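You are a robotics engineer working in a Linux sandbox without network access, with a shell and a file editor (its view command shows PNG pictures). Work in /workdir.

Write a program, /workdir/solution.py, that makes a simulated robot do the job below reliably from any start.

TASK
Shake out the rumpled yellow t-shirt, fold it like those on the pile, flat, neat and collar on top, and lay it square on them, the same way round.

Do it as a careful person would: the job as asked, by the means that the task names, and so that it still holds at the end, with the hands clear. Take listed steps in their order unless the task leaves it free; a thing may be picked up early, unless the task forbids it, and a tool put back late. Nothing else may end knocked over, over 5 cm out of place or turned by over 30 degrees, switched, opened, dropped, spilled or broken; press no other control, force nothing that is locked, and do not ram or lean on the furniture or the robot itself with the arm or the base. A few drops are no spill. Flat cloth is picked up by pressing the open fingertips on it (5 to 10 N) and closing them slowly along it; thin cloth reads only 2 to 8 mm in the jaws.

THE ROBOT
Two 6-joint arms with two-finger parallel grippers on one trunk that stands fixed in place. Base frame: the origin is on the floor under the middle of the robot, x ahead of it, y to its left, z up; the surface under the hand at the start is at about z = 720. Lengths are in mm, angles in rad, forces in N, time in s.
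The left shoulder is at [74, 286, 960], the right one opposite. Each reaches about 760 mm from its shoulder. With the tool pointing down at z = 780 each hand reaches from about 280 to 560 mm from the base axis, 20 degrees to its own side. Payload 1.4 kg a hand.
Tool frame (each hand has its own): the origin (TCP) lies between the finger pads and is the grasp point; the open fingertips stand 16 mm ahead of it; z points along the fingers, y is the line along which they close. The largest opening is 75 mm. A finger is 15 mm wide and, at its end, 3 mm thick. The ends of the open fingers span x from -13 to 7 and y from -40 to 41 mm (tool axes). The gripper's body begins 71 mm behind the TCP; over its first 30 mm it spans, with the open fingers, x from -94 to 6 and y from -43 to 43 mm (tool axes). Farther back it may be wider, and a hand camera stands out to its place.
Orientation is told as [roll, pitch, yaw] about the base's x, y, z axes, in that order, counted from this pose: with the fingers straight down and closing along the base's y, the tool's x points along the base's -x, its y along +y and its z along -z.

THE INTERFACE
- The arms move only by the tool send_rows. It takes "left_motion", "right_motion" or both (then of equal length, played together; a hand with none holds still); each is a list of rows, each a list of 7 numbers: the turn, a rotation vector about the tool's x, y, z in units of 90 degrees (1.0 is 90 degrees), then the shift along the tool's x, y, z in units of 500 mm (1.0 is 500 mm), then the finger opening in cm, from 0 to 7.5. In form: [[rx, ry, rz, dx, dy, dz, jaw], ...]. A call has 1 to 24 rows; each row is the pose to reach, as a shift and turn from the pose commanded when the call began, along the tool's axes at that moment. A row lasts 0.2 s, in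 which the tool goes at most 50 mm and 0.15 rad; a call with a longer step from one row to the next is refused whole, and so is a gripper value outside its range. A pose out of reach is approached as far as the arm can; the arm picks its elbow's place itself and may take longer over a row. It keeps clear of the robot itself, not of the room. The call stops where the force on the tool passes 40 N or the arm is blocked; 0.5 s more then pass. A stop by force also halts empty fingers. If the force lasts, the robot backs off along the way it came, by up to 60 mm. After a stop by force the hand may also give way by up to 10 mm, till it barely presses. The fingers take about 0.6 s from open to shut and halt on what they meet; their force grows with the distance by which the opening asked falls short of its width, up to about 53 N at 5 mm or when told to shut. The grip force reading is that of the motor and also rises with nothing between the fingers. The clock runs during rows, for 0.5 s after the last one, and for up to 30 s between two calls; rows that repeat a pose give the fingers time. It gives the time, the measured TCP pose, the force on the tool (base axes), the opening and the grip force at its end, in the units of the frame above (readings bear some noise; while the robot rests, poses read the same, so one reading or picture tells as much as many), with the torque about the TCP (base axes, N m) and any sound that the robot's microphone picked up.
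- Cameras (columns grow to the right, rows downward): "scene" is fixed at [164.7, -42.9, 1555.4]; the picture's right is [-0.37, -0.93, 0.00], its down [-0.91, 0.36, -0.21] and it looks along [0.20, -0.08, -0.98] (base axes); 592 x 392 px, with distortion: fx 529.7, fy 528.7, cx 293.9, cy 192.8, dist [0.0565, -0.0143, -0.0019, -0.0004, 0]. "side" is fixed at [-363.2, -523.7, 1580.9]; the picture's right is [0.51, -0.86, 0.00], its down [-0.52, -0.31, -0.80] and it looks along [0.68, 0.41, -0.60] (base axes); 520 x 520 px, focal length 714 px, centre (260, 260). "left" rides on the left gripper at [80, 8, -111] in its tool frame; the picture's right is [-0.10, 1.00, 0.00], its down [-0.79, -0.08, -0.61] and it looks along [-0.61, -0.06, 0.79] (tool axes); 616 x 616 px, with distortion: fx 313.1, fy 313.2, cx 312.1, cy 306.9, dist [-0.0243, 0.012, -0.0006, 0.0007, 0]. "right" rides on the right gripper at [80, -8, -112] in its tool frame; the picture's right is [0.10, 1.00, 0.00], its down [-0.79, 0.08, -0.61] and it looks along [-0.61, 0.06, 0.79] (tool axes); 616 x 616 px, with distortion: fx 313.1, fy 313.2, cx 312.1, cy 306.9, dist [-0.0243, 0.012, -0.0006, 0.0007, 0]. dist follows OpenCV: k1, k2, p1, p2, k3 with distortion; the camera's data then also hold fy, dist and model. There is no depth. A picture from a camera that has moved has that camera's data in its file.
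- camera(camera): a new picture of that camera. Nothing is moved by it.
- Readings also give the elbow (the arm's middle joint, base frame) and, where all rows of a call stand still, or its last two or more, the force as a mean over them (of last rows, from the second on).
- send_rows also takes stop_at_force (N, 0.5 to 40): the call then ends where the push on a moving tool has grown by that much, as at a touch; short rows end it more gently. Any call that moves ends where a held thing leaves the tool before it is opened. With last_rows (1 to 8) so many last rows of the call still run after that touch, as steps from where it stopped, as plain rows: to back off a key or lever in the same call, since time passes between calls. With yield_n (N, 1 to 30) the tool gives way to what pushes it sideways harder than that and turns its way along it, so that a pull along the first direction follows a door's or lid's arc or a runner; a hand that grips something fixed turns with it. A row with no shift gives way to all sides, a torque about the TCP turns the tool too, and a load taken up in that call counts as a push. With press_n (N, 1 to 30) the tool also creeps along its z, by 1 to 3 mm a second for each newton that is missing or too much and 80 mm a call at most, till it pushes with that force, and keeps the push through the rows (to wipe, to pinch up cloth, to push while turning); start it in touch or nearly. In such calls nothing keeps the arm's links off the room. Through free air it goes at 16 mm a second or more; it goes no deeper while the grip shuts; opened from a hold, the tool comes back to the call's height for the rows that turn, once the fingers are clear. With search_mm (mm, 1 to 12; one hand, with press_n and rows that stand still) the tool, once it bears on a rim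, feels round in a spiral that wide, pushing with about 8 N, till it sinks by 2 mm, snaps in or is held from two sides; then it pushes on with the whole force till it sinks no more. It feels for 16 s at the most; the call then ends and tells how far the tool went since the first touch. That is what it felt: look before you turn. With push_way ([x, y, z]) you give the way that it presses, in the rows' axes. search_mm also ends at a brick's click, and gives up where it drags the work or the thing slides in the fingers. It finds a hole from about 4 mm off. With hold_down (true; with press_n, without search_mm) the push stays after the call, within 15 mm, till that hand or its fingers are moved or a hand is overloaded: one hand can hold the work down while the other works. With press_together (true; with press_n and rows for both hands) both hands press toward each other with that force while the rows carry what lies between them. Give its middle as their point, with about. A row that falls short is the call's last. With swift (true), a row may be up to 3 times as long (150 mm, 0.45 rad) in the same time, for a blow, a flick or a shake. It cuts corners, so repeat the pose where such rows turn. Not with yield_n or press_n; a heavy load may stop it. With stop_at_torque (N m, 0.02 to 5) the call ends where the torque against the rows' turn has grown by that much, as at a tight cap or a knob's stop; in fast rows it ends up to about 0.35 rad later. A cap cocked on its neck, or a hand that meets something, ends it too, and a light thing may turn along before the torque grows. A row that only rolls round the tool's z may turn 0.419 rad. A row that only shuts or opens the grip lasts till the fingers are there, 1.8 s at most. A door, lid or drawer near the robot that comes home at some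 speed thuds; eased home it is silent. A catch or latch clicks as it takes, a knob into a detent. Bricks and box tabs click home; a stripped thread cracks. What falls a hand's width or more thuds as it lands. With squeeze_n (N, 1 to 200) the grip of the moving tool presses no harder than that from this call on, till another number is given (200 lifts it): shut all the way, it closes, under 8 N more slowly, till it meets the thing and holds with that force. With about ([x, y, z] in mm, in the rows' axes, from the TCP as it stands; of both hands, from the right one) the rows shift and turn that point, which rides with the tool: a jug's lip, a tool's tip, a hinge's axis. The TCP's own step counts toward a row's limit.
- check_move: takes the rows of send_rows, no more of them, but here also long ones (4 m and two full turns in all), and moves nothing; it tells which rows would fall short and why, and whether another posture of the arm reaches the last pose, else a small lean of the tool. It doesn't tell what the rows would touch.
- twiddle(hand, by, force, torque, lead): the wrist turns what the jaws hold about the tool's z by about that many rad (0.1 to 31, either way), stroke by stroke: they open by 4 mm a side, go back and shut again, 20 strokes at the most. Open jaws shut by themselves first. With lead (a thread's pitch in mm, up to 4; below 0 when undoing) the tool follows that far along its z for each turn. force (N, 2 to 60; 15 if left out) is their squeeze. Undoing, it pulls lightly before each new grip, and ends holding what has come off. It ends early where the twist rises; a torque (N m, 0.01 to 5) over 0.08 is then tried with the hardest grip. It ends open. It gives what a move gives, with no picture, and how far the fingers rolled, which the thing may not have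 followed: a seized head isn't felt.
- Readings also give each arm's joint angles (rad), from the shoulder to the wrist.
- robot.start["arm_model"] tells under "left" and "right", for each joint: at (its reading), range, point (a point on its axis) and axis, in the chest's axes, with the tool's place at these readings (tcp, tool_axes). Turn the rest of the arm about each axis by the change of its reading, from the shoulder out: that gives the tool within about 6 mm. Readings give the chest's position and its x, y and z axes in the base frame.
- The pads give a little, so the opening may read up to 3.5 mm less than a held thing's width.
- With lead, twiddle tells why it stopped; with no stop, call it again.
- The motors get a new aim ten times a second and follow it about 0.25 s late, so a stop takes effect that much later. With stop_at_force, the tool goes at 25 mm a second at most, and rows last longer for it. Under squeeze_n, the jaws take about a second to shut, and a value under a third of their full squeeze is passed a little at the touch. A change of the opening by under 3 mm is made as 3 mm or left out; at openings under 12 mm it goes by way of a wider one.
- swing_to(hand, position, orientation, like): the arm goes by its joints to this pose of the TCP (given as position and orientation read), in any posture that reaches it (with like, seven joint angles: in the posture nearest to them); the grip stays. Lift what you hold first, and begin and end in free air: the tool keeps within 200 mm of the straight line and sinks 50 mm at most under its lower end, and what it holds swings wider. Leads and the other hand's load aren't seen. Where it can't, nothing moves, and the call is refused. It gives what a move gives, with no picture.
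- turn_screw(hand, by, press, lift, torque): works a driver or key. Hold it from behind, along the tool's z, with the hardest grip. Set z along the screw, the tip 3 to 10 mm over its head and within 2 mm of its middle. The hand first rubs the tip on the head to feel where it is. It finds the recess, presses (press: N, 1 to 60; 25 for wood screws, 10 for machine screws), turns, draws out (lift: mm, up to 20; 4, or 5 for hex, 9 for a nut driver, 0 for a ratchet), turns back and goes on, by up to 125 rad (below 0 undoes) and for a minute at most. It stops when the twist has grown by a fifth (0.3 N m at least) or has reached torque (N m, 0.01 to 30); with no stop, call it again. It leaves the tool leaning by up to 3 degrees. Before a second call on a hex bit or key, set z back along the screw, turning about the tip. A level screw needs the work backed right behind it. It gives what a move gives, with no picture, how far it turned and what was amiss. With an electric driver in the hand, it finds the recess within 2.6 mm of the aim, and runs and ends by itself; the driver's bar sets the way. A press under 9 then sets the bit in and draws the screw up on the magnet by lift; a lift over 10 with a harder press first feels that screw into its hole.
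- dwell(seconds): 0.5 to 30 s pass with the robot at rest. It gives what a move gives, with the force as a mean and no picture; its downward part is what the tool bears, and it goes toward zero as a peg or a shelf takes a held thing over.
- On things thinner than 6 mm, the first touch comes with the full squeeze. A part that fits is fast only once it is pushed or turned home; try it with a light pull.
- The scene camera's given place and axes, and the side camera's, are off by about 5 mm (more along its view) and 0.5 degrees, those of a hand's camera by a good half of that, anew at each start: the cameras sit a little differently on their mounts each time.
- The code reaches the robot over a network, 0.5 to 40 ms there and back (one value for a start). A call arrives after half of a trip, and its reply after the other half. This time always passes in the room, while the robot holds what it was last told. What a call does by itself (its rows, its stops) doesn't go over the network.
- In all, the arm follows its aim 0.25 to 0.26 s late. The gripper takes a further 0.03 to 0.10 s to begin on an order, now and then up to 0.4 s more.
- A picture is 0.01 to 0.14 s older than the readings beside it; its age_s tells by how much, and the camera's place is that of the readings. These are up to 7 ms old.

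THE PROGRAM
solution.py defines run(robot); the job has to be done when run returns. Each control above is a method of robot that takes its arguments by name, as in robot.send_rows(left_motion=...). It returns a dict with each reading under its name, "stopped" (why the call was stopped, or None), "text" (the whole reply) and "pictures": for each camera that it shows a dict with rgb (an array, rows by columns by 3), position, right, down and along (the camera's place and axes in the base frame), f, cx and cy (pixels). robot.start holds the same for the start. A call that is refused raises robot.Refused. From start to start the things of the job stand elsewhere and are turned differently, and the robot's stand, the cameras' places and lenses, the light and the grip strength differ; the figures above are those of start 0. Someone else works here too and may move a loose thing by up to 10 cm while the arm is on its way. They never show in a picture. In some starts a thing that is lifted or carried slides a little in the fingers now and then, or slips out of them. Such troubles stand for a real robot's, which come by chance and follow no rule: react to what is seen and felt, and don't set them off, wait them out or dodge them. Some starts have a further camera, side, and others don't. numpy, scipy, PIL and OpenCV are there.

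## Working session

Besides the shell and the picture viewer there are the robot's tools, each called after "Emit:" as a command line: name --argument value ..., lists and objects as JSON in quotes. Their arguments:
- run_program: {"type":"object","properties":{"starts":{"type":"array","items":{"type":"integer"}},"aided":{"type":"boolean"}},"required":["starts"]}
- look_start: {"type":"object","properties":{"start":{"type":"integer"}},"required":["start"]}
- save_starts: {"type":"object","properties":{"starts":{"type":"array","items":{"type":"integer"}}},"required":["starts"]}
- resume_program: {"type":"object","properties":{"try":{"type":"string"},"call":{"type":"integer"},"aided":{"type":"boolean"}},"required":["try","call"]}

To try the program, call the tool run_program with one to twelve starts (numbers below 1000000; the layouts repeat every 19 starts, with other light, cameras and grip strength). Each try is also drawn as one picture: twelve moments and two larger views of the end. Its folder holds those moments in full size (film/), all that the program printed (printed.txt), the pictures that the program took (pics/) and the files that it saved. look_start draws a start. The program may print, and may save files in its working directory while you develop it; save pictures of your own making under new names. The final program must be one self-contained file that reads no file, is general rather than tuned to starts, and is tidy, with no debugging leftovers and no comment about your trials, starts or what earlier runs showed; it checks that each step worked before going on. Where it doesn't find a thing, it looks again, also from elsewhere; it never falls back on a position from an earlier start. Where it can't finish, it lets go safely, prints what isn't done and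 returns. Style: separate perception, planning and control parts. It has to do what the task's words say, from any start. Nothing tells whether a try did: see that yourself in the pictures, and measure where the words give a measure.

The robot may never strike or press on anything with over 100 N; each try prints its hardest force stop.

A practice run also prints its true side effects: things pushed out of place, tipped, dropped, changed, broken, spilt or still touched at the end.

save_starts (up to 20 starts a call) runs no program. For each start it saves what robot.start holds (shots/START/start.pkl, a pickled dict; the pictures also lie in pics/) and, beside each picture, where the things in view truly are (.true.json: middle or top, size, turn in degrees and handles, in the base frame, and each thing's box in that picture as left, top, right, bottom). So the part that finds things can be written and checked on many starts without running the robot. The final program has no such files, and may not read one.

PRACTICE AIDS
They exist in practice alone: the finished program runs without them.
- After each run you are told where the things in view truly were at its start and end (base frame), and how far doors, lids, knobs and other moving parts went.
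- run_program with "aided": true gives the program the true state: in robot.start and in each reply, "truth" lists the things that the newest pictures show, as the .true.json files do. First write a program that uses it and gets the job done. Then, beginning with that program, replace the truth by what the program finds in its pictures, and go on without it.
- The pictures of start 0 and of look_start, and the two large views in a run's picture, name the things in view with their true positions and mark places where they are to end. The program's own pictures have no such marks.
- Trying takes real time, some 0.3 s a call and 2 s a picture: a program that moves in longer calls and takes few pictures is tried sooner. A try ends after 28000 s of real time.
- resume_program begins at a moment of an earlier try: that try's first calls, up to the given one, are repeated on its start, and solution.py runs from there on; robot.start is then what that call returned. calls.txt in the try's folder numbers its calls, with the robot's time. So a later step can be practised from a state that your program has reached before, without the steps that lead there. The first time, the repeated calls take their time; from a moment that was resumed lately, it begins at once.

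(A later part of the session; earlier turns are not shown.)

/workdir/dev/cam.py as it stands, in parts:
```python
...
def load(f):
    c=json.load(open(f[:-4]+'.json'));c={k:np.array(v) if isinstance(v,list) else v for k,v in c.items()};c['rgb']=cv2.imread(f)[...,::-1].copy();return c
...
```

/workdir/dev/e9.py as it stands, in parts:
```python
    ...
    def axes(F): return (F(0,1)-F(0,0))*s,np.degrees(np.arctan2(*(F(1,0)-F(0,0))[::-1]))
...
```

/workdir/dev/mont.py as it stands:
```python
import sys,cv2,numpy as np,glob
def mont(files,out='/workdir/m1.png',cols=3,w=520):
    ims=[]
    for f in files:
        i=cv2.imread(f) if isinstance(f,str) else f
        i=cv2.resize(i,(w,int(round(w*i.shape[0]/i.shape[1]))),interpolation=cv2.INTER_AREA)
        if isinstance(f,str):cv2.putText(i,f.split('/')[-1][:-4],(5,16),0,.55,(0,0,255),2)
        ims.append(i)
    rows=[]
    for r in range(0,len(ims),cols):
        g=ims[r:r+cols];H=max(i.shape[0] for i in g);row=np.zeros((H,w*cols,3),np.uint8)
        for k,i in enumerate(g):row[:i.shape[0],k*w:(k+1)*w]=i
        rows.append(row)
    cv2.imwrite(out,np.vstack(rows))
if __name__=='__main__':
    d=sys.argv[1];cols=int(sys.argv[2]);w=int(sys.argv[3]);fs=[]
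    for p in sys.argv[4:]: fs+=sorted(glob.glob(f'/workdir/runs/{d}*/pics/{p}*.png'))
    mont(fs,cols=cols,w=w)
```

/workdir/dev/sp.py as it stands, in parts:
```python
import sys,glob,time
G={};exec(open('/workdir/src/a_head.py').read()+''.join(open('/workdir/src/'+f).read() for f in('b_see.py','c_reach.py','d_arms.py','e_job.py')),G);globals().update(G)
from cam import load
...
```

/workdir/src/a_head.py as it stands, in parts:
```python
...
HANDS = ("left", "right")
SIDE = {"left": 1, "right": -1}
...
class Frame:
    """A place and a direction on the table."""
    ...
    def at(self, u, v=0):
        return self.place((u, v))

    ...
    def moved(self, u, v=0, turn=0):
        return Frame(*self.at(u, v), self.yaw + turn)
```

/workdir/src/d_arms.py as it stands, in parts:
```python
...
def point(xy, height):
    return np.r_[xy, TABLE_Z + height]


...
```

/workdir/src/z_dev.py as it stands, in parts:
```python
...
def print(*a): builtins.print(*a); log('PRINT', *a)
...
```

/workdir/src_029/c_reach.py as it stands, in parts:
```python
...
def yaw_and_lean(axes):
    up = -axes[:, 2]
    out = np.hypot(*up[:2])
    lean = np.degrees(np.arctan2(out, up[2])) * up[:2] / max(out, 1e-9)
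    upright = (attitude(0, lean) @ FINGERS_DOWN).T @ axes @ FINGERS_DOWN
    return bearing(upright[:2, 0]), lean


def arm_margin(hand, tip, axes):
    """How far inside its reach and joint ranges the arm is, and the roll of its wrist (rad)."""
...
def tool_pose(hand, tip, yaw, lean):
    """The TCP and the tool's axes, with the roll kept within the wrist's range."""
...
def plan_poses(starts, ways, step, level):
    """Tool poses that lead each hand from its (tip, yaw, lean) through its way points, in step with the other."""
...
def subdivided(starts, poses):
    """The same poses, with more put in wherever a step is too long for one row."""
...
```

```bash
cd /workdir/src; cat b_see.py; cat z_dev.py v1.py
```

```text
# ---------------------------------------------------------------- perception

CELL = 2.0
MAP_CORNER = np.array([100.0, -720.0])
MAP_XY = MAP_CORNER + CELL * np.stack(np.mgrid[:400, :720], -1)


def project(picture, points):
    """Pixel places of points in the base frame; -10 where the camera cannot see them."""
    rays = points - np.asarray(picture["position"])
    depth = np.maximum(rays @ picture["along"], 1e-3)
    x, y = rays @ picture["right"] / depth, rays @ picture["down"] / depth
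    k1, k2, p1, p2, k3 = picture.get("dist", np.zeros(5))
    r2 = x * x + y * y
    radial = 1 + k1 * r2 + k2 * r2 ** 2 + k3 * r2 ** 3
    column = (x * radial + 2 * p1 * x * y + p2 * (r2 + 2 * x * x)) * picture["f"] + picture["cx"]
    row = (y * radial + 2 * p2 * x * y + p1 * (r2 + 2 * y * y)) * picture.get("fy", picture["f"]) + picture["cy"]
    return np.where((r2 < 2.2)[..., None], np.stack([column, row], -1), -10).astype(np.float32)


def opened(mask, size):
    return ndimage.binary_opening(mask, np.ones((size, size)))


def raster(polygon):
    """The map cells inside a polygon on the table."""
    cells = np.round((polygon - MAP_CORNER)[:, ::-1] / CELL * 16).astype(np.int32)
    return cv2.fillPoly(np.zeros(MAP_XY.shape[:2], np.uint8), [cells], 1, shift=4) > 0


class TopView:
    """A picture drawn onto the table's plane and sorted into shirt cloth, flower print and bare table.

    In the first clear_rows of the picture, no part of the robot can hide the cloth.
    """

    def __init__(self, picture, clear_rows=0):
        self.eye = np.asarray(picture["position"], float)
        pixels = project(picture, np.dstack([MAP_XY, np.full(MAP_XY.shape[:2], TABLE_Z + 3.0)]))
        smooth = cv2.GaussianBlur(picture["rgb"].astype(np.float32), (0, 0), 0.7)
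        self.rgb = cv2.remap(smooth, pixels[..., 0], pixels[..., 1], cv2.INTER_LINEAR)
        r, g, b = self.rgb.transpose(2, 0, 1)
        yellow = (r > 0.93 * g) & (g > 0.55 * r) & ((g - b > 0.36 * g + 6) | ((g > 240) & (g - b > 22)))
        yellow = opened(yellow, 3)
        purple = opened((b > 1.15 * g + 8) & (r > 1.04 * g + 3), 2)
        self.flower = purple & (ndimage.distance_transform_edt(~yellow) * CELL < 45)
        self.cloth = ndimage.binary_fill_holes(ndimage.binary_closing(yellow | self.flower, iterations=2))
        self.table = opened((g > 1.14 * r + 3) & (g > 0.95 * b), 2) & ~self.cloth
        clear = (pixels > 2).all(-1) & (pixels[..., 0] < smooth.shape[1] - 3) & (pixels[..., 1] < clear_rows)
        self.bare = self.table | (clear & ~self.cloth)
        self.patches, count = ndimage.label(opened(self.cloth, 5))
        self.areas = np.bincount(self.patches.ravel(), minlength=count + 1) * CELL ** 2
        self.areas[0] = 0

    def apparent(self, xy, height):
        """Where a point this high over the table shows on the map."""
        return self.eye[:2] + (xy - self.eye[:2]) / (1 - height / (self.eye[2] - TABLE_Z))

    def points(self, mask, height=0):
        """The places of the masked cells, taken to be this high over the table."""
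        return self.eye[:2] + (MAP_XY[mask] - self.eye[:2]) * (1 - height / (self.eye[2] - TABLE_Z))

    def large_patches(self):
        return [self.patches == label for label in np.nonzero(self.areas > 4000)[0]]

    def patch_near(self, xy):
        patches = self.large_patches()
        if not patches:
            raise Failed("no yellow cloth is in view")
        return min(patches, key=lambda patch: np.linalg.norm(MAP_XY[patch] - xy, axis=1).min())

    def fit(self, cloth, shape, guess, steps, penalty=lambda p: 0, rim=0.0):
        """The parameters at which shape(parameters) has most cloth inside its edge and most table outside."""
        signs = self.bare.astype(np.float32) - cloth

        def cost(parameters):
            polygon = shape(parameters)
            wider = polygon + rim * (polygon - polygon.mean(0))
            return 2 * signs[raster(polygon)].sum() - signs[raster(wider)].sum() + penalty(parameters)

        for scale in (1, 0.4, 0.4):
            simplex = np.vstack([guess, guess + scale * np.diag(steps)])
            guess = optimize.minimize(cost, guess, method="Nelder-Mead",
                                      options=dict(initial_simplex=simplex, xatol=0.3, fatol=2, maxfev=300)).x
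        return guess

    def misfit(self, cloth, polygon):
        """The share of a polygon's area on which the picture disagrees with it."""
        inside = raster(polygon)
        wrong = opened(inside & self.bare, 3).sum() + opened(cloth & ~inside, 3).sum()
        return wrong / inside.sum()


def convex(points):
    return cv2.convexHull(points.astype(np.float32))[:, 0].astype(float)


def silhouette(view, pile, corners=PILE_CORNERS):
    return convex(view.apparent(pile.place(corners[:, :2]), corners[:, 2:]))


def cloth_beside(view, pile):
    """The largest piece of cloth that is not part of the pile, or None."""
    gap = ndimage.distance_transform_edt(~raster(silhouette(view, pile))) * CELL
    pieces = [patch & (gap > 25) if (patch & (gap == 0)).sum() > 200 else patch for patch in view.large_patches()]
    labels, _ = ndimage.label(opened(np.any(pieces + [gap < 0], 0), 5))
    areas = np.bincount(labels.ravel())[1:] * CELL ** 2
    return labels == 1 + areas.argmax() if areas.max(initial=0) > 8000 else None


def fit_pile(view, cloth, corners=PILE_CORNERS, expected=None):
    """The frame of the pile's middle, the misfit, and the share of the pile that is in view."""
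    def shape(p):
        return silhouette(view, Frame(*p), corners)

    guess = np.r_[view.points(cloth, PILE_HEIGHT / 2).mean(0), 0] if expected is None else np.r_[expected.origin, expected.yaw]
    best = view.fit(cloth, shape, guess, (25, 25, 10), rim=0.3)
    inside = raster(shape(best))
    near = ndimage.binary_dilation(inside, iterations=12)
    return Frame(*best), view.misfit(cloth & near, shape(best)), (inside & cloth).sum() / inside.sum()


def flower_place(view, cloth, height=3):
    """The middle of the flower print, or None if too little of it shows."""
    petals = view.flower & cloth
    return view.points(petals, height).mean(0) if petals.sum() * CELL ** 2 > 1000 else None


class Lie:
    """How the shirt's body lies, front up: spread out, or with its hem half turned under."""

    def __init__(self, view, cloth, flower, halved):
        def frame(p):
            return Frame(*p[:3]).moved(-FLOWER_U)

        def shape(p):
            return view.apparent(frame(p).place(np.maximum(BODY, (p[3] * halved, -np.inf))), 6 * halved)

        guess = np.r_[flower, 0 if halved else bearing(flower - view.points(cloth).mean(0)), 205]
        best = view.fit(cloth, shape, guess, (12, 12, 8, 15), lambda p: 2 * np.sum((p[:2] - flower) ** 2))
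        self.halved, self.frame, self.near_edge = halved, frame(best), best[3] * halved
        sleeves = np.any([raster(self.frame.place(SLEEVE_ROOM * (1, side))) for side in (1, -1)], 0)
        self.misfit, self.flower = view.misfit(cloth & ~sleeves, shape(best)), self.frame.local(flower)


def read_lie(view, cloth):
    """The stage of folding that explains the picture, or None if the shirt is rumpled."""
    flower = flower_place(view, cloth, 8)
    if flower is None:
        return None
    lies = [Lie(view, cloth, flower, halved) for halved in (False, True)]
    lies = [lie for lie in lies if lie.misfit < 0.08 and (not lie.halved or 170 < lie.near_edge < 240)]
    return min(lies, key=lambda lie: lie.misfit, default=None)


def fit_outline(view, cloth):
    """The frame in which the open shirt's outline covers the cloth best, the misfit, and 1 if the front is up, else -1."""
    middle, flower = MAP_XY[cloth].mean(0), flower_place(view, cloth, 8)

    def frame(p):
        return Frame(*p).moved(-MIDDLE_U)

    def shape(p):
        return frame(p).place(OUTLINE)

    def off_flower(p):
        return 0 if flower is None else np.sum((frame(p).at(FLOWER_U) - flower) ** 2)

    def rank(p):
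        return view.misfit(cloth, shape(p)) + off_flower(p) / 40000

    guesses = sorted((np.r_[middle, yaw] for yaw in range(0, 360, 15)), key=rank)[:4]
    best = min((view.fit(cloth, shape, guess, (25, 25, 10), off_flower) for guess in guesses), key=rank)
    return frame(best), rank(best), -1 if flower is None else 1


def corners_of(cloth):
    """Places just inside the corners of the cloth's outline, each with how pointed the corner is (0 to 1)."""
    points, corners = MAP_XY[cloth], []
    for tip in cv2.approxPolyDP(convex(points).astype(np.float32), 10, True)[:, 0]:
        distance = np.linalg.norm(points - tip, axis=1)
        corners.append((points[distance < 48].mean(0), 1 - (distance < 90).sum() * CELL ** 2 / (np.pi * 90 ** 2 / 2)))
    return corners


def nearest_on(cloth, xy):
    """The nearest place that is well inside the cloth."""
    inner = MAP_XY[ndimage.distance_transform_edt(cloth) * CELL > 22]
    return inner[np.linalg.norm(inner - xy, axis=1).argmin()]


def roughness(view, area):
    """How steeply the shade of the plain cloth changes in an area, in percent to the mm; creases raise it."""
    r, g, b = view.rgb.transpose(2, 0, 1) + 5
    plain = (r / g > np.median((r / g)[area]) - 0.12) & (b / g < np.median((b / g)[area]) + 0.13) & view.cloth
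    slope = ndimage.gaussian_gradient_magnitude(np.log(r + g + 10), 1.0) / CELL * 100
    slope = slope[area & ndimage.binary_erosion(plain, iterations=3)]
    return np.percentile(slope, 90) if len(slope) else np.inf


class Packet:
    """The folded shirt and the pile under it, seen from above. Each of its faults is under 1 if it lies neatly."""

    def __init__(self, view, cloth, yaw):
        points = view.points(opened(cloth, 3), PACKET_HEIGHT)
        hull = convex(points)
        box = min((Frame(0, 0, yaw + turn) for turn in range(-12, 13)), key=lambda box: np.ptp(box.local(hull), axis=0).prod())
        low, near_low, near_high, high = np.percentile(box.local(points), (0, 3, 97, 100), axis=0)
        size, self.frame = high - low, box.moved(*(low + high) / 2)
        self.corners = np.vstack([PILE_CORNERS, np.insert(self.frame.local(hull), 2, PACKET_HEIGHT, axis=1)])
        self.faults = {"overhang": max(size - (PILE_LENGTH, PILE_WIDTH)) / 20,
                       "something sticks out": max(np.maximum(high - near_high, near_low - low) - 0.03 * size) / 14}
        flower = flower_place(view, cloth, PACKET_HEIGHT + 12)
        if flower is None:
            self.faults["the front is not on top"] = np.inf
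            return
        u, v = self.frame.local(flower)
        petals = view.points(view.flower & cloth, PACKET_HEIGHT + 12)
        chest = Frame(*flower, box.yaw).place([(-66, -70), (-66, 76), (54, 76), (54, -70)])
        self.faults["collar off its place"] = max(abs(v) / 18, abs(size[0] / 2 - u - (COLLAR_U - FLOWER_U)) / 22)
        self.faults["bulges"] = (FLOWER_SPREAD - np.sqrt(np.linalg.eigvalsh(np.cov(petals.T))[0])) / 2
        self.faults["creases"] = roughness(view, raster(view.apparent(chest, PACKET_HEIGHT + 8))) / 1.25


def hand_error(cloth, view, tip, pile):
    """How a hand truly stands against its readings, as (shift, yaw, lean), or None if its camera's view does not tell.

    The shirt's edge in that view is laid on the edge of the cloth that the scene camera showed.
    """
    gaps = CELL * ndimage.gaussian_filter(ndimage.distance_transform_edt(~cloth) - ndimage.distance_transform_edt(cloth) + cloth, 1)
    edge = view.cloth & ~ndimage.binary_erosion(view.cloth) & ndimage.binary_dilation(opened(view.table, 4), iterations=3)
    points = MAP_XY[edge & (np.abs(gaps) < 45)]
    points = points[(np.linalg.norm(points - tip[:2], axis=1) < 300) & (np.abs(pile.local(points)) > (145, 120)).any(1)]
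    if len(points) < 100:
        return None
    rays = np.insert(points, 2, TABLE_Z + 3, axis=1) - view.eye

    def misses(error):
        turn = Rotation.from_rotvec(error[3:], degrees=True)
        eye, ways = tip + error[:3] + turn.apply(view.eye - tip), turn.apply(rays)
        landed = eye[:2] + ways[:, :2] * (TABLE_Z + 3 - eye[2]) / ways[:, 2:]
        return ndimage.map_coordinates(gaps, ((landed - MAP_CORNER) / CELL).T, order=1, mode="nearest")

    def residuals(error, scale):
        return np.r_[scale * np.arctan(misses(error) / scale) * np.sqrt(40 / len(rays)), error / (10, 10, 4, 3, 3, 3)]

    error = np.zeros(6)
    for scale in (20, 5, 2):
        error = optimize.least_squares(residuals, error, args=(scale,)).x
    if np.median(np.abs(misses(error))) > 1.6 or np.abs(error / (35, 35, 20, 10, 10, 10)).max() > 1:
        return None
    return error[:3] * (1, 1, 0), error[5], np.array([error[4], -error[3]])


def has_moved(cloth, now):
    """Whether cloth that was seen before shows as bare table now."""
    return opened(cloth & now.table, 4).sum() > 0.025 * cloth.sum()



# ======================= development harness (not part of the final program)
import builtins, time, traceback, functools
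_log = open('log.txt', 'w'); _T0 = time.time(); _N = [0]; _STEP = ['start']
def log(*a):
    s = ' '.join(' '.join(str(x) for x in a).replace('. ', ' ').replace('.]', ']').split()).replace('[ ', '[')
    builtins.print(s, file=_log); _log.flush()
def print(*a): builtins.print(*a); log('PRINT', *a)
Frame.__repr__ = lambda s: f'F({s.origin[0]:.0f},{s.origin[1]:.0f},{s.yaw:.1f})'
if 'Lie' in globals(): Lie.__repr__ = lambda s: f'Lie{int(s.halved)} {s.frame} e{s.near_edge:.0f} m{s.misfit:.3f} fl{s.flower.round()}'
class _Robot:
    def __init__(s, r): s._r = r; s.start = r.start; s.Refused = r.Refused
    def __getattr__(s, k):
        f = getattr(s._r, k)
        def g(**a):
            r = f(**a); _N[0] += 1
            if k == 'camera':
                t = r.get('truth') or []
                sh = [x for x in t if x['name'] == 'yellow t-shirt']; pl = [x for x in t if x['name'].startswith('folded')]
                log('PIC', _N[0], a['camera'], _STEP[-1], *(str([v for q, v in x.items() if q in ('centre', 'top_z', 'own_corners', 'neck', 'yaw')]).replace('.0', '').replace(', ', ',') for x in sh + pl))
            elif k == 'check_move':
                if 'short' in r['text']: log('  chk', r['text'][:140])
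            else:
                ex = [l for l in r['text'].split('\n') if not l.startswith(('left_', 'right_', 'chest', 'time', 'left joints', 'right joints', 'stops so far'))]
                if ex: log('  !', _N[0], *([np.round(r[h+'_wrist_force']) for h in HANDS] if r.get('stopped') else []), ' '.join(ex).replace('hand out of reach, approached as far as the arm can', '')[:200])
            return r
        return g
def _say(s, tag, hs=HANDS):
    l = s.reply; o = f"  [{_N[0]}] t={l['time']:.0f} {tag}"
    for h in hs:
        c, y, ln = s.state(h)
        o += f" |{h[0]} {s.tip(h).round()} y{y:.0f} l{ln.round()} d{(s.tip(h)-c).round()} F{np.round(l[h+'_wrist_force'])} w{l[h+'_grip_width']} {l[h+'_finger_force']:.0f}"
    log(o)
def _after(cls, name, fn):
    f = getattr(cls, name)
    def g(s, *a, **k):
        r = f(s, *a, **k); fn(s, r, *a, **k); return r
    setattr(cls, name, g)
_after(Arms, 'press', lambda s, r, h, *a: _say(s, 'press', [h]))
_after(Arms, 'rise', lambda s, r, h, *a: _say(s, 'rose', [h]))
_after(Arms, 'move', lambda s, r, ways, **k: _say(s, 'mv') if len(ways) == 2 and s.holding else None)
def _step(name):
    f = getattr(Job, name)
    def g(s, *a, **k):
        _STEP.append(name); log('>', _N[0], name, *[x for x in a if not isinstance(x, (np.ndarray, TopView, dict, list))], 'real', round(time.time() - _T0))
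        try: return f(s, *a, **k)
        except Failed as e: log('FAILED', name, e); raise
        finally: _STEP.pop()
    setattr(Job, name, g)
for _n in list(vars(Job)):
    if _n in ('find_pile', 'see_shirt', 'spread', 'unpack', 'hang_and_lay', 'shake_and_halve', 'fold_sides', 'check_packet', 'slide_pile', 'fetch_pile', 'return_pile'): _step(_n)
def _logged(name, fmt):
    f = globals()[name]
    def g(*a, **k):
        r = f(*a, **k); log('  =', name, fmt(r)); return r
    globals()[name] = g
_logged('fit_pile', lambda r: f'{r[0]} m{r[1]:.3f} s{r[2]:.2f}'); _logged('read_lie', str); _logged('has_moved', str)
_P = Packet.__init__
def _pi(s, *a): _P(s, *a); log('  = packet', s.frame, {k[:4]: round(float(v), 2) for k, v in s.faults.items()})
Packet.__init__ = _pi
_logged('hand_error', lambda r: r and (r[0][:2].round(), round(r[1], 1), r[2].round(1)))
_cp = Job.check_packet
def _check(s):
    r = _cp(s); s.arms.park(); _STEP.append('check_packet'); _peek(s); _STEP.pop(); return r
Job.check_packet = _check
_after(Arms, 'move', lambda s, r, ways, **k: log('  z', round(s.tip('right')[2] - 720), round(s.reply['right_wrist_force'][1])) if _STEP[-1] == 'slide_pile' and k.get('step') in (15, 20) else None)
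_logged('fit_outline', lambda r: f'{r[0]} m{r[1]:.2f} face{r[2]}'); _logged('edge_grasp', lambda r: r and ({h: p.round() for h, p in r[0].items()}, r[1:])); _logged('corner_grasp', lambda r: {h: p.round() for h, p in r.items()})
_after(Job, 'refine_pile', lambda s, r, v: log('  = refined_pile', s.pile))
def _peek(s):
    s.arms.robot.camera(camera='scene')
    if 'side' in s.arms.robot.start['pictures']: s.arms.robot.camera(camera='side')
Job.peek = _peek
_adv = Job.advance
def _advance(s):
    if time.time() - _T0 > LIMIT: log('TIME UP'); return True
    return _adv(s)
Job.advance = _advance
LIMIT = 3700
_run = run
def run(robot):
    if 'setup' in globals(): setup(robot)
    try: _run(_Robot(robot))
    except Exception: log(traceback.format_exc()); raise
    r = _Robot(robot); _STEP.append('end')
    for c in robot.start['pictures']:
        if c in ('scene', 'side'): r.camera(camera=c)

def setup(robot):
    import os
    s = int(os.getcwd().split('_start')[-1])
    globals().update(VARS.get(s, {})); log('V', s, VARS.get(s))
PAT = False
_cq = Job.check_packet
def _pat(s):
    r = _cq(s)
    if r and PAT:
        A = s.arms
        for uv in ((-88, -55), (-88, 55), (-20, 55), (-20, -55)):
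            xy = s.pile.at(*uv); A.hover('right', xy, 0, opening=60, height=75); A.move({'right': [(point(xy, 64), 0, (0, 0))]}, step=25)
            A.press('right', 8); A.rise('right', 45)
        A.park(); _STEP.append('patted'); _peek(s); _STEP.pop()
    return r
Job.check_packet = _pat
A = dict(TAG='A', TOLERANCES=(99, 99))
H = dict(TAG='H', TOLERANCES=(99, 99), LIMIT=1800)
R = dict(TAG='R', TOLERANCES=(0, 99))
VARS = {**{s: A for s in range(380, 398)}, **{s: H for s in (398, 417)}, 1: globals()[__import__('os').environ.get('V', 'A')]}
```

```bash
cd /workdir/runs/034_start391; ls; head -c 5000 log.txt; echo; head -60 calls.txt | cut -c1-200
```

```text
calls.txt
film
film.png
log.txt
pics
printed.txt
solution.py
V 391 {'TAG': 'A', 'TOLERANCES': (99, 99)}
> 1 find_pile real 3
PIC 4 right find_pile [[554,-95,722],728,[[325,74,722],[321,-259,722],[666,-349,723],[672,156,723]],[757,-98,722]] [[471,-488,751],-89] [[469,-485,730],-91]
= fit_pile F(533,-192,-13.5) m0.081 s0.72
= fit_pile F(457,-473,9.2) m0.025 s0.85
> 4 see_shirt real 8
PIC 5 scene see_shirt [[554,-95,722],728,[[325,74,722],[321,-259,722],[666,-349,723],[672,156,723]],[757,-98,722]] [[471,-488,751],-89] [[469,-485,730],-91]
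= read_lie Lie0 F(326,-96,-0.8) e0 m0.000 fl[305 -0]
> 5 shake_and_halve Lie0 F(326,-96,-0.8) e0 m0.000 fl[305 -0] real 9
PIC 8 right shake_and_halve [[554,-95,722],728,[[325,74,722],[321,-259,722],[666,-349,723],[672,156,723]],[757,-98,722]] [[471,-488,751],-89] [[469,-485,730],-91]
= hand_error (array([-9., -5]), np.float64(-7.4), array([-0.4, -0.1]))
PIC 12 left shake_and_halve [[554,-95,722],728,[[325,74,722],[321,-259,722],[666,-349,723],[672,156,723]],[757,-98,722]] [[471,-488,751],-89] [[469,-485,730],-91]
= hand_error (array([3., 4]), np.float64(5.1), array([1.2, -0.9]))
PIC 13 scene shake_and_halve [[554,-95,722],728,[[325,74,722],[321,-259,722],[666,-349,723],[672,156,723]],[757,-98,722]] [[471,-488,751],-89] [[469,-485,730],-91]
= has_moved False
[17] t=24 press |l [539 43 723] y-91 l[2 15] d[2 -1 -1] F[-2 3 7] w45.1 0
[19] t=30 rose |l [543 41 725] y-91 l[2 15] d[6 -3 0] F[-3 1 1] w3.6 10
[22] t=37 press |r [542 -241 722] y89 l[0 0] d[2 -0 -2] F[-2 2 5] w44.9 0
[24] t=40 rose |r [541 -242 728] y89 l[0 0] d[1 -2 0] F[-3 0 -1] w2.9 60
! 25 [1 -2 1] [-2 -0 -2] stopped in row 8 (right hand): the force on the tool passed its limit at 40 N (the readings are from after the stop); the commanded pose is now the measured one
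FAILED shake_and_halve the arms were stopped: stopped in row 8 (right hand): the force on the tool passed its limit at 40 N (the readings are from after the stop); the commanded pose is now the measured one
PRINT Trouble: the arms were stopped: stopped in row 8 (right hand): the force on the tool passed its limit at 40 N (the readings are from after the stop); the commanded pose is now the measured one
> 32 see_shirt real 458
PIC 33 scene see_shirt [[501,-92,741],795,[[489,68,721],[511,-241,722],[497,-276,721],[483,88,721]],[552,-107,722]] [[471,-488,751],-89] [[469,-485,730],-91]
= read_lie None
> 33 spread real 460
= edge_grasp None
= corner_grasp {'left': array([487., 70]), 'right': array([534., -264])}
PIC 36 left spread [[501,-92,741],795,[[489,68,721],[511,-241,722],[497,-276,721],[483,88,721]],[552,-107,722]] [[471,-488,751],-89] [[469,-485,730],-91]
= hand_error (array([8., 7]), np.float64(4.6), array([1.5, 0.8]))
PIC 40 right spread [[501,-92,741],795,[[489,68,721],[511,-241,722],[497,-276,721],[483,88,721]],[552,-107,722]] [[471,-488,751],-89] [[469,-485,730],-91]
= hand_error (array([-2., 1]), np.float64(-6.9), array([-0.9, -1.3]))
PIC 41 scene spread [[501,-92,741],795,[[489,68,721],[511,-241,722],[497,-276,721],[483,88,721]],[552,-107,722]] [[471,-488,751],-89] [[469,-485,730],-91]
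= has_moved False
[45] t=69 press |r [538 -265 724] y34 l[-0 -0] d[4 -1 -6] F[-2 -1 7] w40.0 0
[47] t=72 rose |r [537 -265 725] y34 l[-0 -0] d[2 -1 -0] F[2 1 -0] w2.9 60
[51] t=78 press |l [487 72 726] y-26 l[-0 0] d[1 2 -4] F[-4 2 8] w39.9 0
[53] t=81 rose |l [486 69 729] y-26 l[-0 0] d[-1 -1 -0] F[-3 2 2] w4.1 60
> 53 hang_and_lay -1 420 real 733
[54] t=82 mv |l [486 71 853] y-26 l[-4 4] d[-1 0 -6] F[4 -2 1] w4.1 60 |r [535 -266 852] y34 l[-4 -0] d[0 -2 -3] F[-2 -1 -1] w2.9 60
[55] t=85 mv |l [431 118 1143] y-30 l[-32 16] d[1 -1 -7] F[-2 0 -4] w4.1 60 |r [431 -217 1147] y30 l[-34 -10] d[1 2 -3] F[-1 -0 -2] w2.9 60
[56] t=85 mv |l [431 118 1143] y-30 l[-32 16] d[1 -1 -7] F[0 -0 -1] w4.1 60 |r [431 -217 1147] y30 l[-34 -10] d[1 2 -3] F[0 0 -1] w2.9 60
[57] t=86 mv |l [430 131 1145] y-30 l[-32 14] d[0 -4 -5] F[2 -2 1] w4.1 60 |r [431 -231 1150] y30 l[-34 -10] d[1 4 0] F[1 2 0] w2.9 60
[58] t=87 mv |l [431 140 1145] y-30 l[-32 12] d[1 -10 -5] F[-1 -2 -0] w4.1 60 |r [430 -241 1148] y30 l[-34 -8] d[0 10 -2] F[-0 3 0] w2.9 60
[59] t=88 mv |l [430 149 1147] y-30 l[-30 16] d[0 -18 -3] F[2 -5 2] w4.1 60 |r [431 -248 1150] y30 l[-34 -8] d[1 19 -0] F[0 4 1] w2.9 60
[60] t=91 mv |l [636 142 1145] y-30 l[-58 18] d[-4 -8 -5] F[-5 -0 -4] w4.1 60 |r [635 -239 1150] y30 l[-60 -8] d[-5 11 -0] F[-4 0 -3] w2.9 61
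[61] t=95 mv |l [241 142 742] y-30 l[12 -6] d[6 -8 -0] F[-1 -2 -0] w4.1 60 |r [245 -245 743] y30 l[6 -0] d[10 5 1] F[-0 1 0] w2.9 60
> 63 see_shirt real 998
PIC 64 scene see_shirt [[306,-28,721],749,[[441,150,722],[504,-146,724],[237,-256,665],[246,153,720]],[341,-70,726]] [[471,-488,751],-89] [[469,-485,730],-91]
= read_lie None
> 64 spread real 999
= edge_grasp None
= corner_grasp {'left': array([442., 138]), 'right': array([234., -266])}
PIC 67 right spread [[306,-28,721],749,[[441,150,722],[504,-146,724],[237,-256,665],[246,153,720]],[341,-70,726]] [[471,-488,751],-89] [[469,-485,730],-91]
= hand_error (array([5., -1]), np.float
1 2.7 s send_rows
2 3.4 s send_rows
3 4.7 s dwell
4 4.7 s camera
5 5.0 s camera
6 8.8 s send_rows
7 10.1 s dwell
8 10.1 s camera
9 13.8 s send_rows
10 17.3 s send_rows
11 18.6 s dwell
12 18.6 s camera
13 18.8 s camera
14 19.8 s send_rows
15 21.1 s send_rows
16 22.5 s send_rows
17 23.8 s send_rows
18 29.3 s send_rows
19 30.4 s send_rows
20 34.0 s send_rows
21 35.3 s send_rows
22 36.6 s send_rows
23 38.8 s send_rows
24 39.9 s send_rows
25 42.0 s send_rows
26 43.4 s send_rows
27 44.3 s send_rows
28 45.2 s send_rows
29 46.2 s send_rows
30 47.1 s send_rows
31 50.8 s send_rows
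32 54.6 s send_rows
33 54.6 s camera
34 56.9 s send_rows
35 58.2 s dwell
36 58.2 s camera
37 60.7 s send_rows
38 62.7 s send_rows
39 64.0 s dwell
40 64.0 s camera
41 64.2 s camera
42 65.1 s send_rows
43 66.5 s send_rows
44 68.0 s send_rows
45 69.3 s send_rows
46 70.5 s send_rows
47 71.6 s send_rows
48 73.9 s send_rows
49 75.3 s send_rows
50 76.8 s send_rows
51 78.1 s send_rows
52 80.0 s send_rows
53 81.3 s send_rows
54 82.5 s send_rows
55 84.6 s send_rows
56 85.4 s send_rows
57 86.1 s send_rows
58 86.8 s send_rows
59 87.6 s send_rows
60 91.2 s send_rows
```

```bash
cd /workdir/src; cp -r /workdir/src /workdir/src_034; cat fake.py | head -60; grep -h "stopped in" /workdir/runs/0[2-3]*/log.txt | grep -v FAILED | grep -v PRINT | cut -c1-150 | head -30; grep -l "stopped in" /workdir/runs/0[2-3]*/log.txt
```

```text
import sys,os,pickle,numpy as np,cv2
os.makedirs('/tmp/fk_start1',exist_ok=True);os.chdir('/tmp/fk_start1')
G={};exec(open('/workdir/solution.py').read(),G);globals().update({k:G[k] for k in('Frame','Rotation','FINGERS_DOWN','BODY','HANDS')})
class R:
    class Refused(Exception):pass
    def __init__(s,hem=(190,-64,-2),pile=(371,-488,0)):
        s.start=pickle.load(open('/workdir/shots/0/start.pkl','rb'));s.st=dict(s.start);s.shirt=Frame(*hem);s.folds=0;s.pile=Frame(*pile);s.held={};s.rel=0;s.on=False
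    def pose(s,h):return np.array(s.st[h+'_position'],float),Rotation.from_euler('xyz',s.st[h+'_orientation']).as_matrix()@FINGERS_DOWN
    def check_move(s,**k):return dict(text='every row is in reach')
    def dwell(s,**k):return dict(s.st)
    def send_rows(s,**k):
        n=0
        for h in HANDS:
            rows=k.get(h+'_motion')
            if not rows:continue
            assert 1<=len(rows)<=24 and (n in(0,len(rows)));n=len(rows);p,Q=s.pose(h);pp,QQ=p,Q;m=3 if k.get('swift') else 1
            for r in rows:
                assert 0<=r[6]<=7.5
                a=p+Q@np.array(r[3:6])*500;A=Q@Rotation.from_rotvec(np.array(r[:3])*np.pi/2).as_matrix()
                assert np.linalg.norm(a-pp)<=50*m and Rotation.from_matrix(A@QQ.T).magnitude()<=.15*m,(a,pp)
                t=a+16*A[:,2];mg=G['pose_margin'](h,t,A)
                if mg<-6:print('margin',h,t.round(),round(float(mg)))
                if h=='right' and t[2]<745 and r[6]>7:
                    u,v=s.pile.local(t[:2])
                    if abs(u)<115 and abs(v)<94:s.pile=Frame(*(s.pile.origin+(a-pp)[:2]),0)
                pp,QQ=a,A
            s.st[h+'_position']=list(a);s.st[h+'_orientation']=list(Rotation.from_matrix(A@FINGERS_DOWN).as_euler('xyz'))
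            if r[6]==0:s.held.setdefault(h,t)
            elif h in s.held:
                t0=s.held.pop(h);s.rel+=1
                if s.rel%2==0:
                    s.folds=(s.folds+1)%3;s.shirt=Frame(88,60,0) if s.folds else Frame(200,90,0);s.on=s.folds>1;s.st['f']=s.folds
            s.st[h+'_grip_width']=r[6]*10 or 6.5;s.st[h+"_finger_force"]=20;s.st[h+'_wrist_force']=[0,0,8 if 'press_n' in k else 0]
        s.st['time']+=.2*n+.5;s.st.update(stopped=None,text='time: 1');return dict(s.st)
    def camera(s,camera):
        c=dict(s.start['pictures'][camera]);c['dist']=np.zeros(5)
        if camera in HANDS:
            p,Q=s.pose(camera);c.update(position=p+Q@[80,-8,-112],right=Q@[.1,1,0],down=Q@[-.79,.08,-.61],along=Q@[-.61,.06,.79])
        H,W=c['rgb'].shape[:2];im=np.zeros((H,W,3),np.uint8);im[:]=(50,110,75)
        def poly(P,z,col):
            P=np.vstack([np.linspace(a,b,8) for a,b in zip(P,np.roll(P,-1,0))]);q=G['project'](c,np.c_[P,np.full(len(P),720+z)]);q=q[q[:,0]!=-10]
            if len(q)>2:cv2.fillPoly(im,[q.round().astype(np.int32)],col)
        def fl(p,z):poly(p+38*np.c_[np.cos(np.arange(12)*.52),np.sin(np.arange(12)*.52)],z,(170,110,200))
        Yc=(200,160,40)
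        if not s.on:poly(s.shirt.place(np.maximum(BODY,(205*s.folds,-999))),3,Yc);fl(s.shirt.at(309),3)
        for z in range(8,60 if s.on else 40,7):poly(s.pile.place([(-114,94),(92,94),(112,55),(112,-55),(92,-94),(-114,-94)]),z,Yc)
        fl(s.pile.at(-10),z);c['rgb']=im
        return dict(s.st,pictures={camera:c})
if __name__=='__main__':
    r=R(*eval(sys.argv[1])) if len(sys.argv)>1 else R();G['run'](r);print(r.pile,r.st['time'])
! 34 [-0 1 -0] [-0 0 1] stopped in row 6 (right hand): the force on the tool passed its limit at 40 N (the readings are from after the stop); the comm
! 75 [0 -0 -1] [0 -1 0] stopped in row 8 (right hand): the force on the tool passed its limit at 40 N (the readings are from after the stop); the comm
! 28 [-0 0 -0] [-1 -0 1] stopped in row 3 (right hand): the force on the tool passed its limit at 46 N (the readings are from after the stop); the com
! 34 [0 0 0] [0 1 1] stopped in row 3 (right hand): the force on the tool passed its limit at 45 N (the readings are from after the stop); the command
! 25 [1 -2 1] [-2 -0 -2] stopped in row 8 (right hand): the force on the tool passed its limit at 40 N (the readings are from after the stop); the com
/workdir/runs/022_start173/log.txt
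/workdir/runs/022_start174/log.txt
/workdir/runs/022_start177/log.txt
/workdir/runs/022_start181/log.txt
/workdir/runs/034_start391/log.txt
```

```bash
cd /workdir/runs; for r in 022_start173 022_start174 022_start177 022_start181; do echo == $r; grep -B4 "stopped in" $r/log.txt | grep -v PIC | head -6 | cut -c1-220; done
cat > /workdir/dev/span.py <<'E'
import sys,numpy as np
G={};exec(''.join(open('/workdir/src/'+f).read() for f in('a_head.py','b_see.py','c_reach.py','d_arms.py','e_job.py')),G);globals().update(G)
def joints(hand,tip,axes):
    upper_arm, forearm = 264, 252.2
    x, z = axes[..., :, 0], axes[..., :, 2]
    wrist = tip - 182.3 * z - 44 * x - [60, SIDE[hand] * 300, 960]
    radius = np.hypot(wrist[..., 0], wrist[..., 1])
    outward = wrist * [1, 1, 0] / radius[..., None]
    z_outward = (z * outward).sum(-1)
    pitch = np.arctan2(z_outward, z[..., 2]) % (2 * np.pi)
    out, up = radius - 20 - 74 * np.sin(pitch), wrist[..., 2] - 74 * np.cos(pitch)
    span = np.hypot(out, up)
    elbow = np.arccos(np.clip((span ** 2 - upper_arm ** 2 - forearm ** 2) / (2 * upper_arm * forearm), -1, 1))
    shoulder = np.arctan2(out, up) - np.arctan2(forearm * np.sin(elbow), upper_arm + forearm * np.cos(elbow))
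    bend = pitch - shoulder - elbow - 0.24
    return np.round([span,np.arctan2(wrist[1],wrist[0]),shoulder,elbow,bend,np.arcsin((z*np.cross([0,0,1],outward)).sum()),arm_margin(hand,tip,axes)[1]],2)
if __name__=='__main__':
    line=Frame(326,-96,-.8).moved(212);half=145;out=Frame(640,60,0)
    st=[(line, 120), (Frame(max(line.origin[0], 460), line.origin[1], 0), 275)]+[(out.moved(-110), 310), (out.moved(-130), 275)]*1+[(out,270)]
    err={'right':(np.array([-9,-5,0]),-7.4,np.array([-.4,-.1])),'left':(np.array([3,4,0]),5.1,np.array([1.2,-.9]))}
    aim=lambda h,p:[np.subtract(a,b) for a,b in zip(p,err[h])]
    ways={h:[aim(h,(point(f.at(0,SIDE[h]*half),z),f.yaw-90*SIDE[h],(0,0))) for f,z in st] for h in HANDS}
    s={'left':aim('left',(np.array([543,41,725.]),-91,np.array([2,15.]))),'right':aim('right',(np.array([541,-242,728.]),89,np.zeros(2)))}
    P=subdivided({h:tool_pose(h,*s[h]) for h in HANDS},plan_poses(s,ways,45,False))
    np.set_printoptions(suppress=True,linewidth=200)
    for i in range(len(P['left'])):
        print(i+1,*[(np.round(P[h][i][0]+16*P[h][i][1][:,2]),yaw_and_lean(P[h][i][1])[1].round(),joints(h,P[h][i][0]+16*P[h][i][1][:,2],P[h][i][1])) for h in ('right',)])
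E
python3 /workdir/dev/span.py | sed 's/array//g'
```

```text
== 022_start173
[28] t=49 rose |r [367 -430 768] y-93 l[-0 -6] d[-2 -3 -2] F[1 0 -1] w74.6 0
= fit_pile F(388,-327,-0.4) m0.052 s0.44
[33] t=54 press |r [368 -445 722] y-93 l[-0 -6] d[2 -1 -10] F[-3 1 2] w74.6 0
! 34 [-0 1 -0] [-0 0 1] stopped in row 6 (right hand): the force on the tool passed its limit at 40 N (the readings are from after the stop); the commanded pose is now the measured one
FAILED slide_pile the arms were stopped: stopped in row 6 (right hand): the force on the tool passed its limit at 40 N (the readings are from after the stop); the commanded pose is now the measured one
FAILED fetch_pile the arms were stopped: stopped in row 6 (right hand): the force on the tool passed its limit at 40 N (the readings are from after the stop); the commanded pose is now the measured one
== 022_start174
[69] t=121 rose |r [417 -178 768] y95 l[-0 6] d[-2 4 -2] F[-0 -1 -0] w74.8 0
= fit_pile F(395,-282,1.2) m0.076 s0.35
[74] t=126 press |r [417 -159 722] y94 l[-0 6] d[2 6 -10] F[-0 -0 4] w74.8 0
! 75 [0 -0 -1] [0 -1 0] stopped in row 8 (right hand): the force on the tool passed its limit at 40 N (the readings are from after the stop); the commanded pose is now the measured one
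FAILED slide_pile the arms were stopped: stopped in row 8 (right hand): the force on the tool passed its limit at 40 N (the readings are from after the stop); the commanded pose is now the measured one
FAILED return_pile the arms were stopped: stopped in row 8 (right hand): the force on the tool passed its limit at 40 N (the readings are from after the stop); the commanded pose is now the measured one
== 022_start177
= fit_pile F(355,-380,7.5) m0.025 s0.39
[26] t=42 press |r [316 -504 712] y-85 l[1 -6] d[2 -1 -20] F[-1 -1 -1] w75.0 0
[27] t=44 push |r [318 -501 705] y-90 l[6 20] d[0 0 0] F[-15 -27 1] w75.0 0
! 28 [-0 0 -0] [-1 -0 1] stopped in row 3 (right hand): the force on the tool passed its limit at 46 N (the readings are from after the stop); the commanded pose is now the measured one
FAILED slide_pile the arms were stopped: stopped in row 3 (right hand): the force on the tool passed its limit at 46 N (the readings are from after the stop); the commanded pose is now the measured one
FAILED fetch_pile the arms were stopped: stopped in row 3 (right hand): the force on the tool passed its limit at 46 N (the readings are from after the stop); the commanded pose is now the measured one
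== 022_start181
= fit_pile F(364,-388,6.0) m0.033 s0.41
[32] t=53 press |r [344 -507 709] y-87 l[1 -6] d[1 1 -23] F[1 -0 0] w74.5 0
[33] t=56 push |r [347 -504 708] y-92 l[2 18] d[0 0 0] F[-10 -24 5] w75.0 2
! 34 [0 0 0] [0 1 1] stopped in row 3 (right hand): the force on the tool passed its limit at 45 N (the readings are from after the stop); the commanded pose is now the measured one
FAILED slide_pile the arms were stopped: stopped in row 3 (right hand): the force on the tool passed its limit at 45 N (the readings are from after the stop); the commanded pose is now the measured one
FAILED fetch_pile the arms were stopped: stopped in row 3 (right hand): the force on the tool passed its limit at 45 N (the readings are from after the stop); the commanded pose is now the measured one
1 (([ 548., -238.,  765.]), ([0., 0.]), ([480.67,   0.22,   1.08,   0.75,   1.08,  -0.  ,  -1.47]))
2 (([ 547., -238.,  803.]), ([0., 0.]), ([485.07,   0.22,   1.02,   0.7 ,   1.19,  -0.  ,  -1.47]))
3 (([ 545., -239.,  840.]), ([0., 0.]), ([492.27,   0.22,   0.99,   0.61,   1.31,  -0.  ,  -1.47]))
4 (([ 545., -239.,  879.]), ([-3.,  0.]), ([490.16,   0.22,   0.9 ,   0.64,   1.32,  -0.01,  -1.47]))
5 (([ 546., -239.,  918.]), ([-7.,  0.]), ([491.12,   0.22,   0.82,   0.63,   1.34,  -0.03,  -1.47]))
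6 (([ 546., -239.,  956.]), ([-10.,   0.]), ([494.96,   0.23,   0.77,   0.58,   1.39,  -0.04,  -1.47]))
7 (([ 547., -239.,  995.]), ([-14.,   0.]), ([501.45,   0.23,   0.74,   0.48,   1.45,  -0.06,  -1.47]))
8 (([ 545., -199., 1004.]), ([-16.,  -3.]), ([501.01,   0.3 ,   0.71,   0.49,   1.41,  -0.03,  -1.4 ]))
9 (([ 543., -159., 1012.]), ([-19.,  -7.]), ([501.43,   0.37,   0.7 ,   0.48,   1.37,  -0.01,  -1.33]))
10 (([ 541., -120., 1021.]), ([-21., -10.]), ([502.72,   0.44,   0.7 ,   0.46,   1.33,   0.01,  -1.26]))
11 (([ 539.,  -80., 1030.]), ([-24., -14.]), ([504.92,   0.5 ,   0.72,   0.42,   1.29,   0.01,  -1.19]))
12 (([ 529.,  -80., 1012.]), ([-21., -11.]), ([504.9 ,   0.52,   0.74,   0.42,   1.33,  -0.01,  -1.18]))
13 (([519., -80., 995.]), ([-18.,  -8.]), ([505.05,   0.54,   0.78,   0.42,   1.37,  -0.04,  -1.17]))
14 (([562., -80., 993.]), ([-24., -11.]), ([504.44,   0.5 ,   0.8 ,   0.43,   1.21,  -0.04,  -1.21]))
15 (([606., -80., 992.]), ([-31., -13.]), ([504.4 ,   0.46,   0.84,   0.43,   1.05,  -0.03,  -1.25]))
16 (([649., -80., 990.]), ([-38., -16.]), ([505.93,   0.43,   0.9 ,   0.4 ,   0.89,  -0.02,  -1.28]))
```

```bash
cd /workdir/dev; cat tr.py; python3 tr.py '034_*'; python3 pk.py '034_*' 5 330; python3 - <<'E'
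import pickle
s=pickle.load(open('/workdir/shots/0/start.pkl','rb'))
for j in s['arm_model']['right']['joints'] if 'joints' in s['arm_model']['right'] else s['arm_model']['right']: print(j)
E
```

```text
import glob,re,sys,ast,numpy as np
# tr.py run : truth of halved lie and of packet in the pile's frame
def parse(l):
    parts=re.findall(r'\[\[.*?\](?= \[\[|$)',l[l.index('[['):].strip())
    return [ast.literal_eval(p) for p in parts]
for r in sorted(glob.glob('/workdir/runs/'+sys.argv[1]),key=lambda r:(r.split('_start')[0],int(r.split('start')[-1]))):
    L=open(r+'/log.txt').read().split('\n');s=int(r.split('start')[-1]);tag=re.search(r"'TAG': '(\w+)'",L[0]);tag=tag[1] if tag else ''
    o=f'{s} L{s%19:<2} {tag:2}'
    for i,l in enumerate(L):
        if l.startswith('PIC') and ' scene ' in l and 'Lie1' in L[i+1]:
            try:
                sh=parse(l)[0];c=np.array(sh[2])[:,:2];n=np.array(sh[3])[:2];a=np.radians(float(re.search(r'F\(.*?,.*?,(.*?)\)',L[i+1])[1]))
                R=np.array([[np.cos(a),np.sin(a)],[-np.sin(a),np.cos(a)]]);q=(c-n)@R.T
                o+=f' H yaw{np.degrees(a):+.0f} hem {q[0,0]:+.0f},{q[1,0]:+.0f} v{(q[0,1]+q[1,1])/2:+.0f} e{L[i+1].split(" e")[1][:3]}'
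            except Exception as e: pass
            break
    for l in L:
        if l.startswith('PIC') and ' scene ' in l and ('check_packet' in l or 'patted' in l):
            try: sh,p=parse(l)[:2]
            except Exception: continue
            a=np.radians(p[1]+90);R=np.array([[np.cos(a),np.sin(a)],[-np.sin(a),np.cos(a)]]);f=lambda x:((np.array(x)[...,:2]-p[0][:2])@R.T).round().astype(int).tolist()
            o+=f' | c{f(sh[0])} z{sh[1]} neck{f(sh[3])} {f(sh[2])}'.replace(', ',',')
    print(o)
380 L0  A  H yaw-0 hem -42,-31 v+20 e214 | c[-13,0] z803 neck[102,3] [[70,-15],[76,-37],[-14,36],[55,31]]
383 L3  A  H yaw-1 hem -41,-28 v+14 e210 | c[-14,-11] z806 neck[102,-8] [[65,-5],[72,-32],[-14,21],[28,2]]
385 L5  A  H yaw-1 hem -30,-71 v+20 e207 | c[1,-4] z801 neck[112,2] [[92,-7],[43,-55],[6,29],[82,-11]]
386 L6  A  H yaw-1 hem -34,-27 v+12 e214 | c[-30,-14] z806 neck[85,-30] [[44,-19],[48,-45],[-22,16],[18,-5]]
388 L8  A  H yaw+0 hem -45,-54 v+27 e207 | c[-5,-3] z799 neck[109,7] [[89,-8],[61,-56],[-1,29],[81,71]]
390 L10 A  H yaw+1 hem -23,-49 v+18 e215 | c[-3,3] z800 neck[105,12] [[86,2],[57,-63],[14,29],[74,13]]
391 L11 A 
393 L13 A  H yaw-2 hem -40,-32 v+10 e212 | c[-21,-7] z805 neck[95,-11] [[60,-8],[57,-17],[-25,23],[44,-4]]
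395 L15 A  H yaw+2 hem -43,-34 v+13 e208 | c[0,-1] z799 neck[114,13] [[82,4],[77,-11],[6,25],[76,21]]
397 L17 A  H yaw-2 hem -35,-34 v+12 e210 | c[-10,-2] z808 neck[105,2] [[78,2],[73,-29],[-3,44],[58,-6]]
398 L18 H 
417 L18 H 
at
range
point
axis
slides
tcp
tool_axes
```

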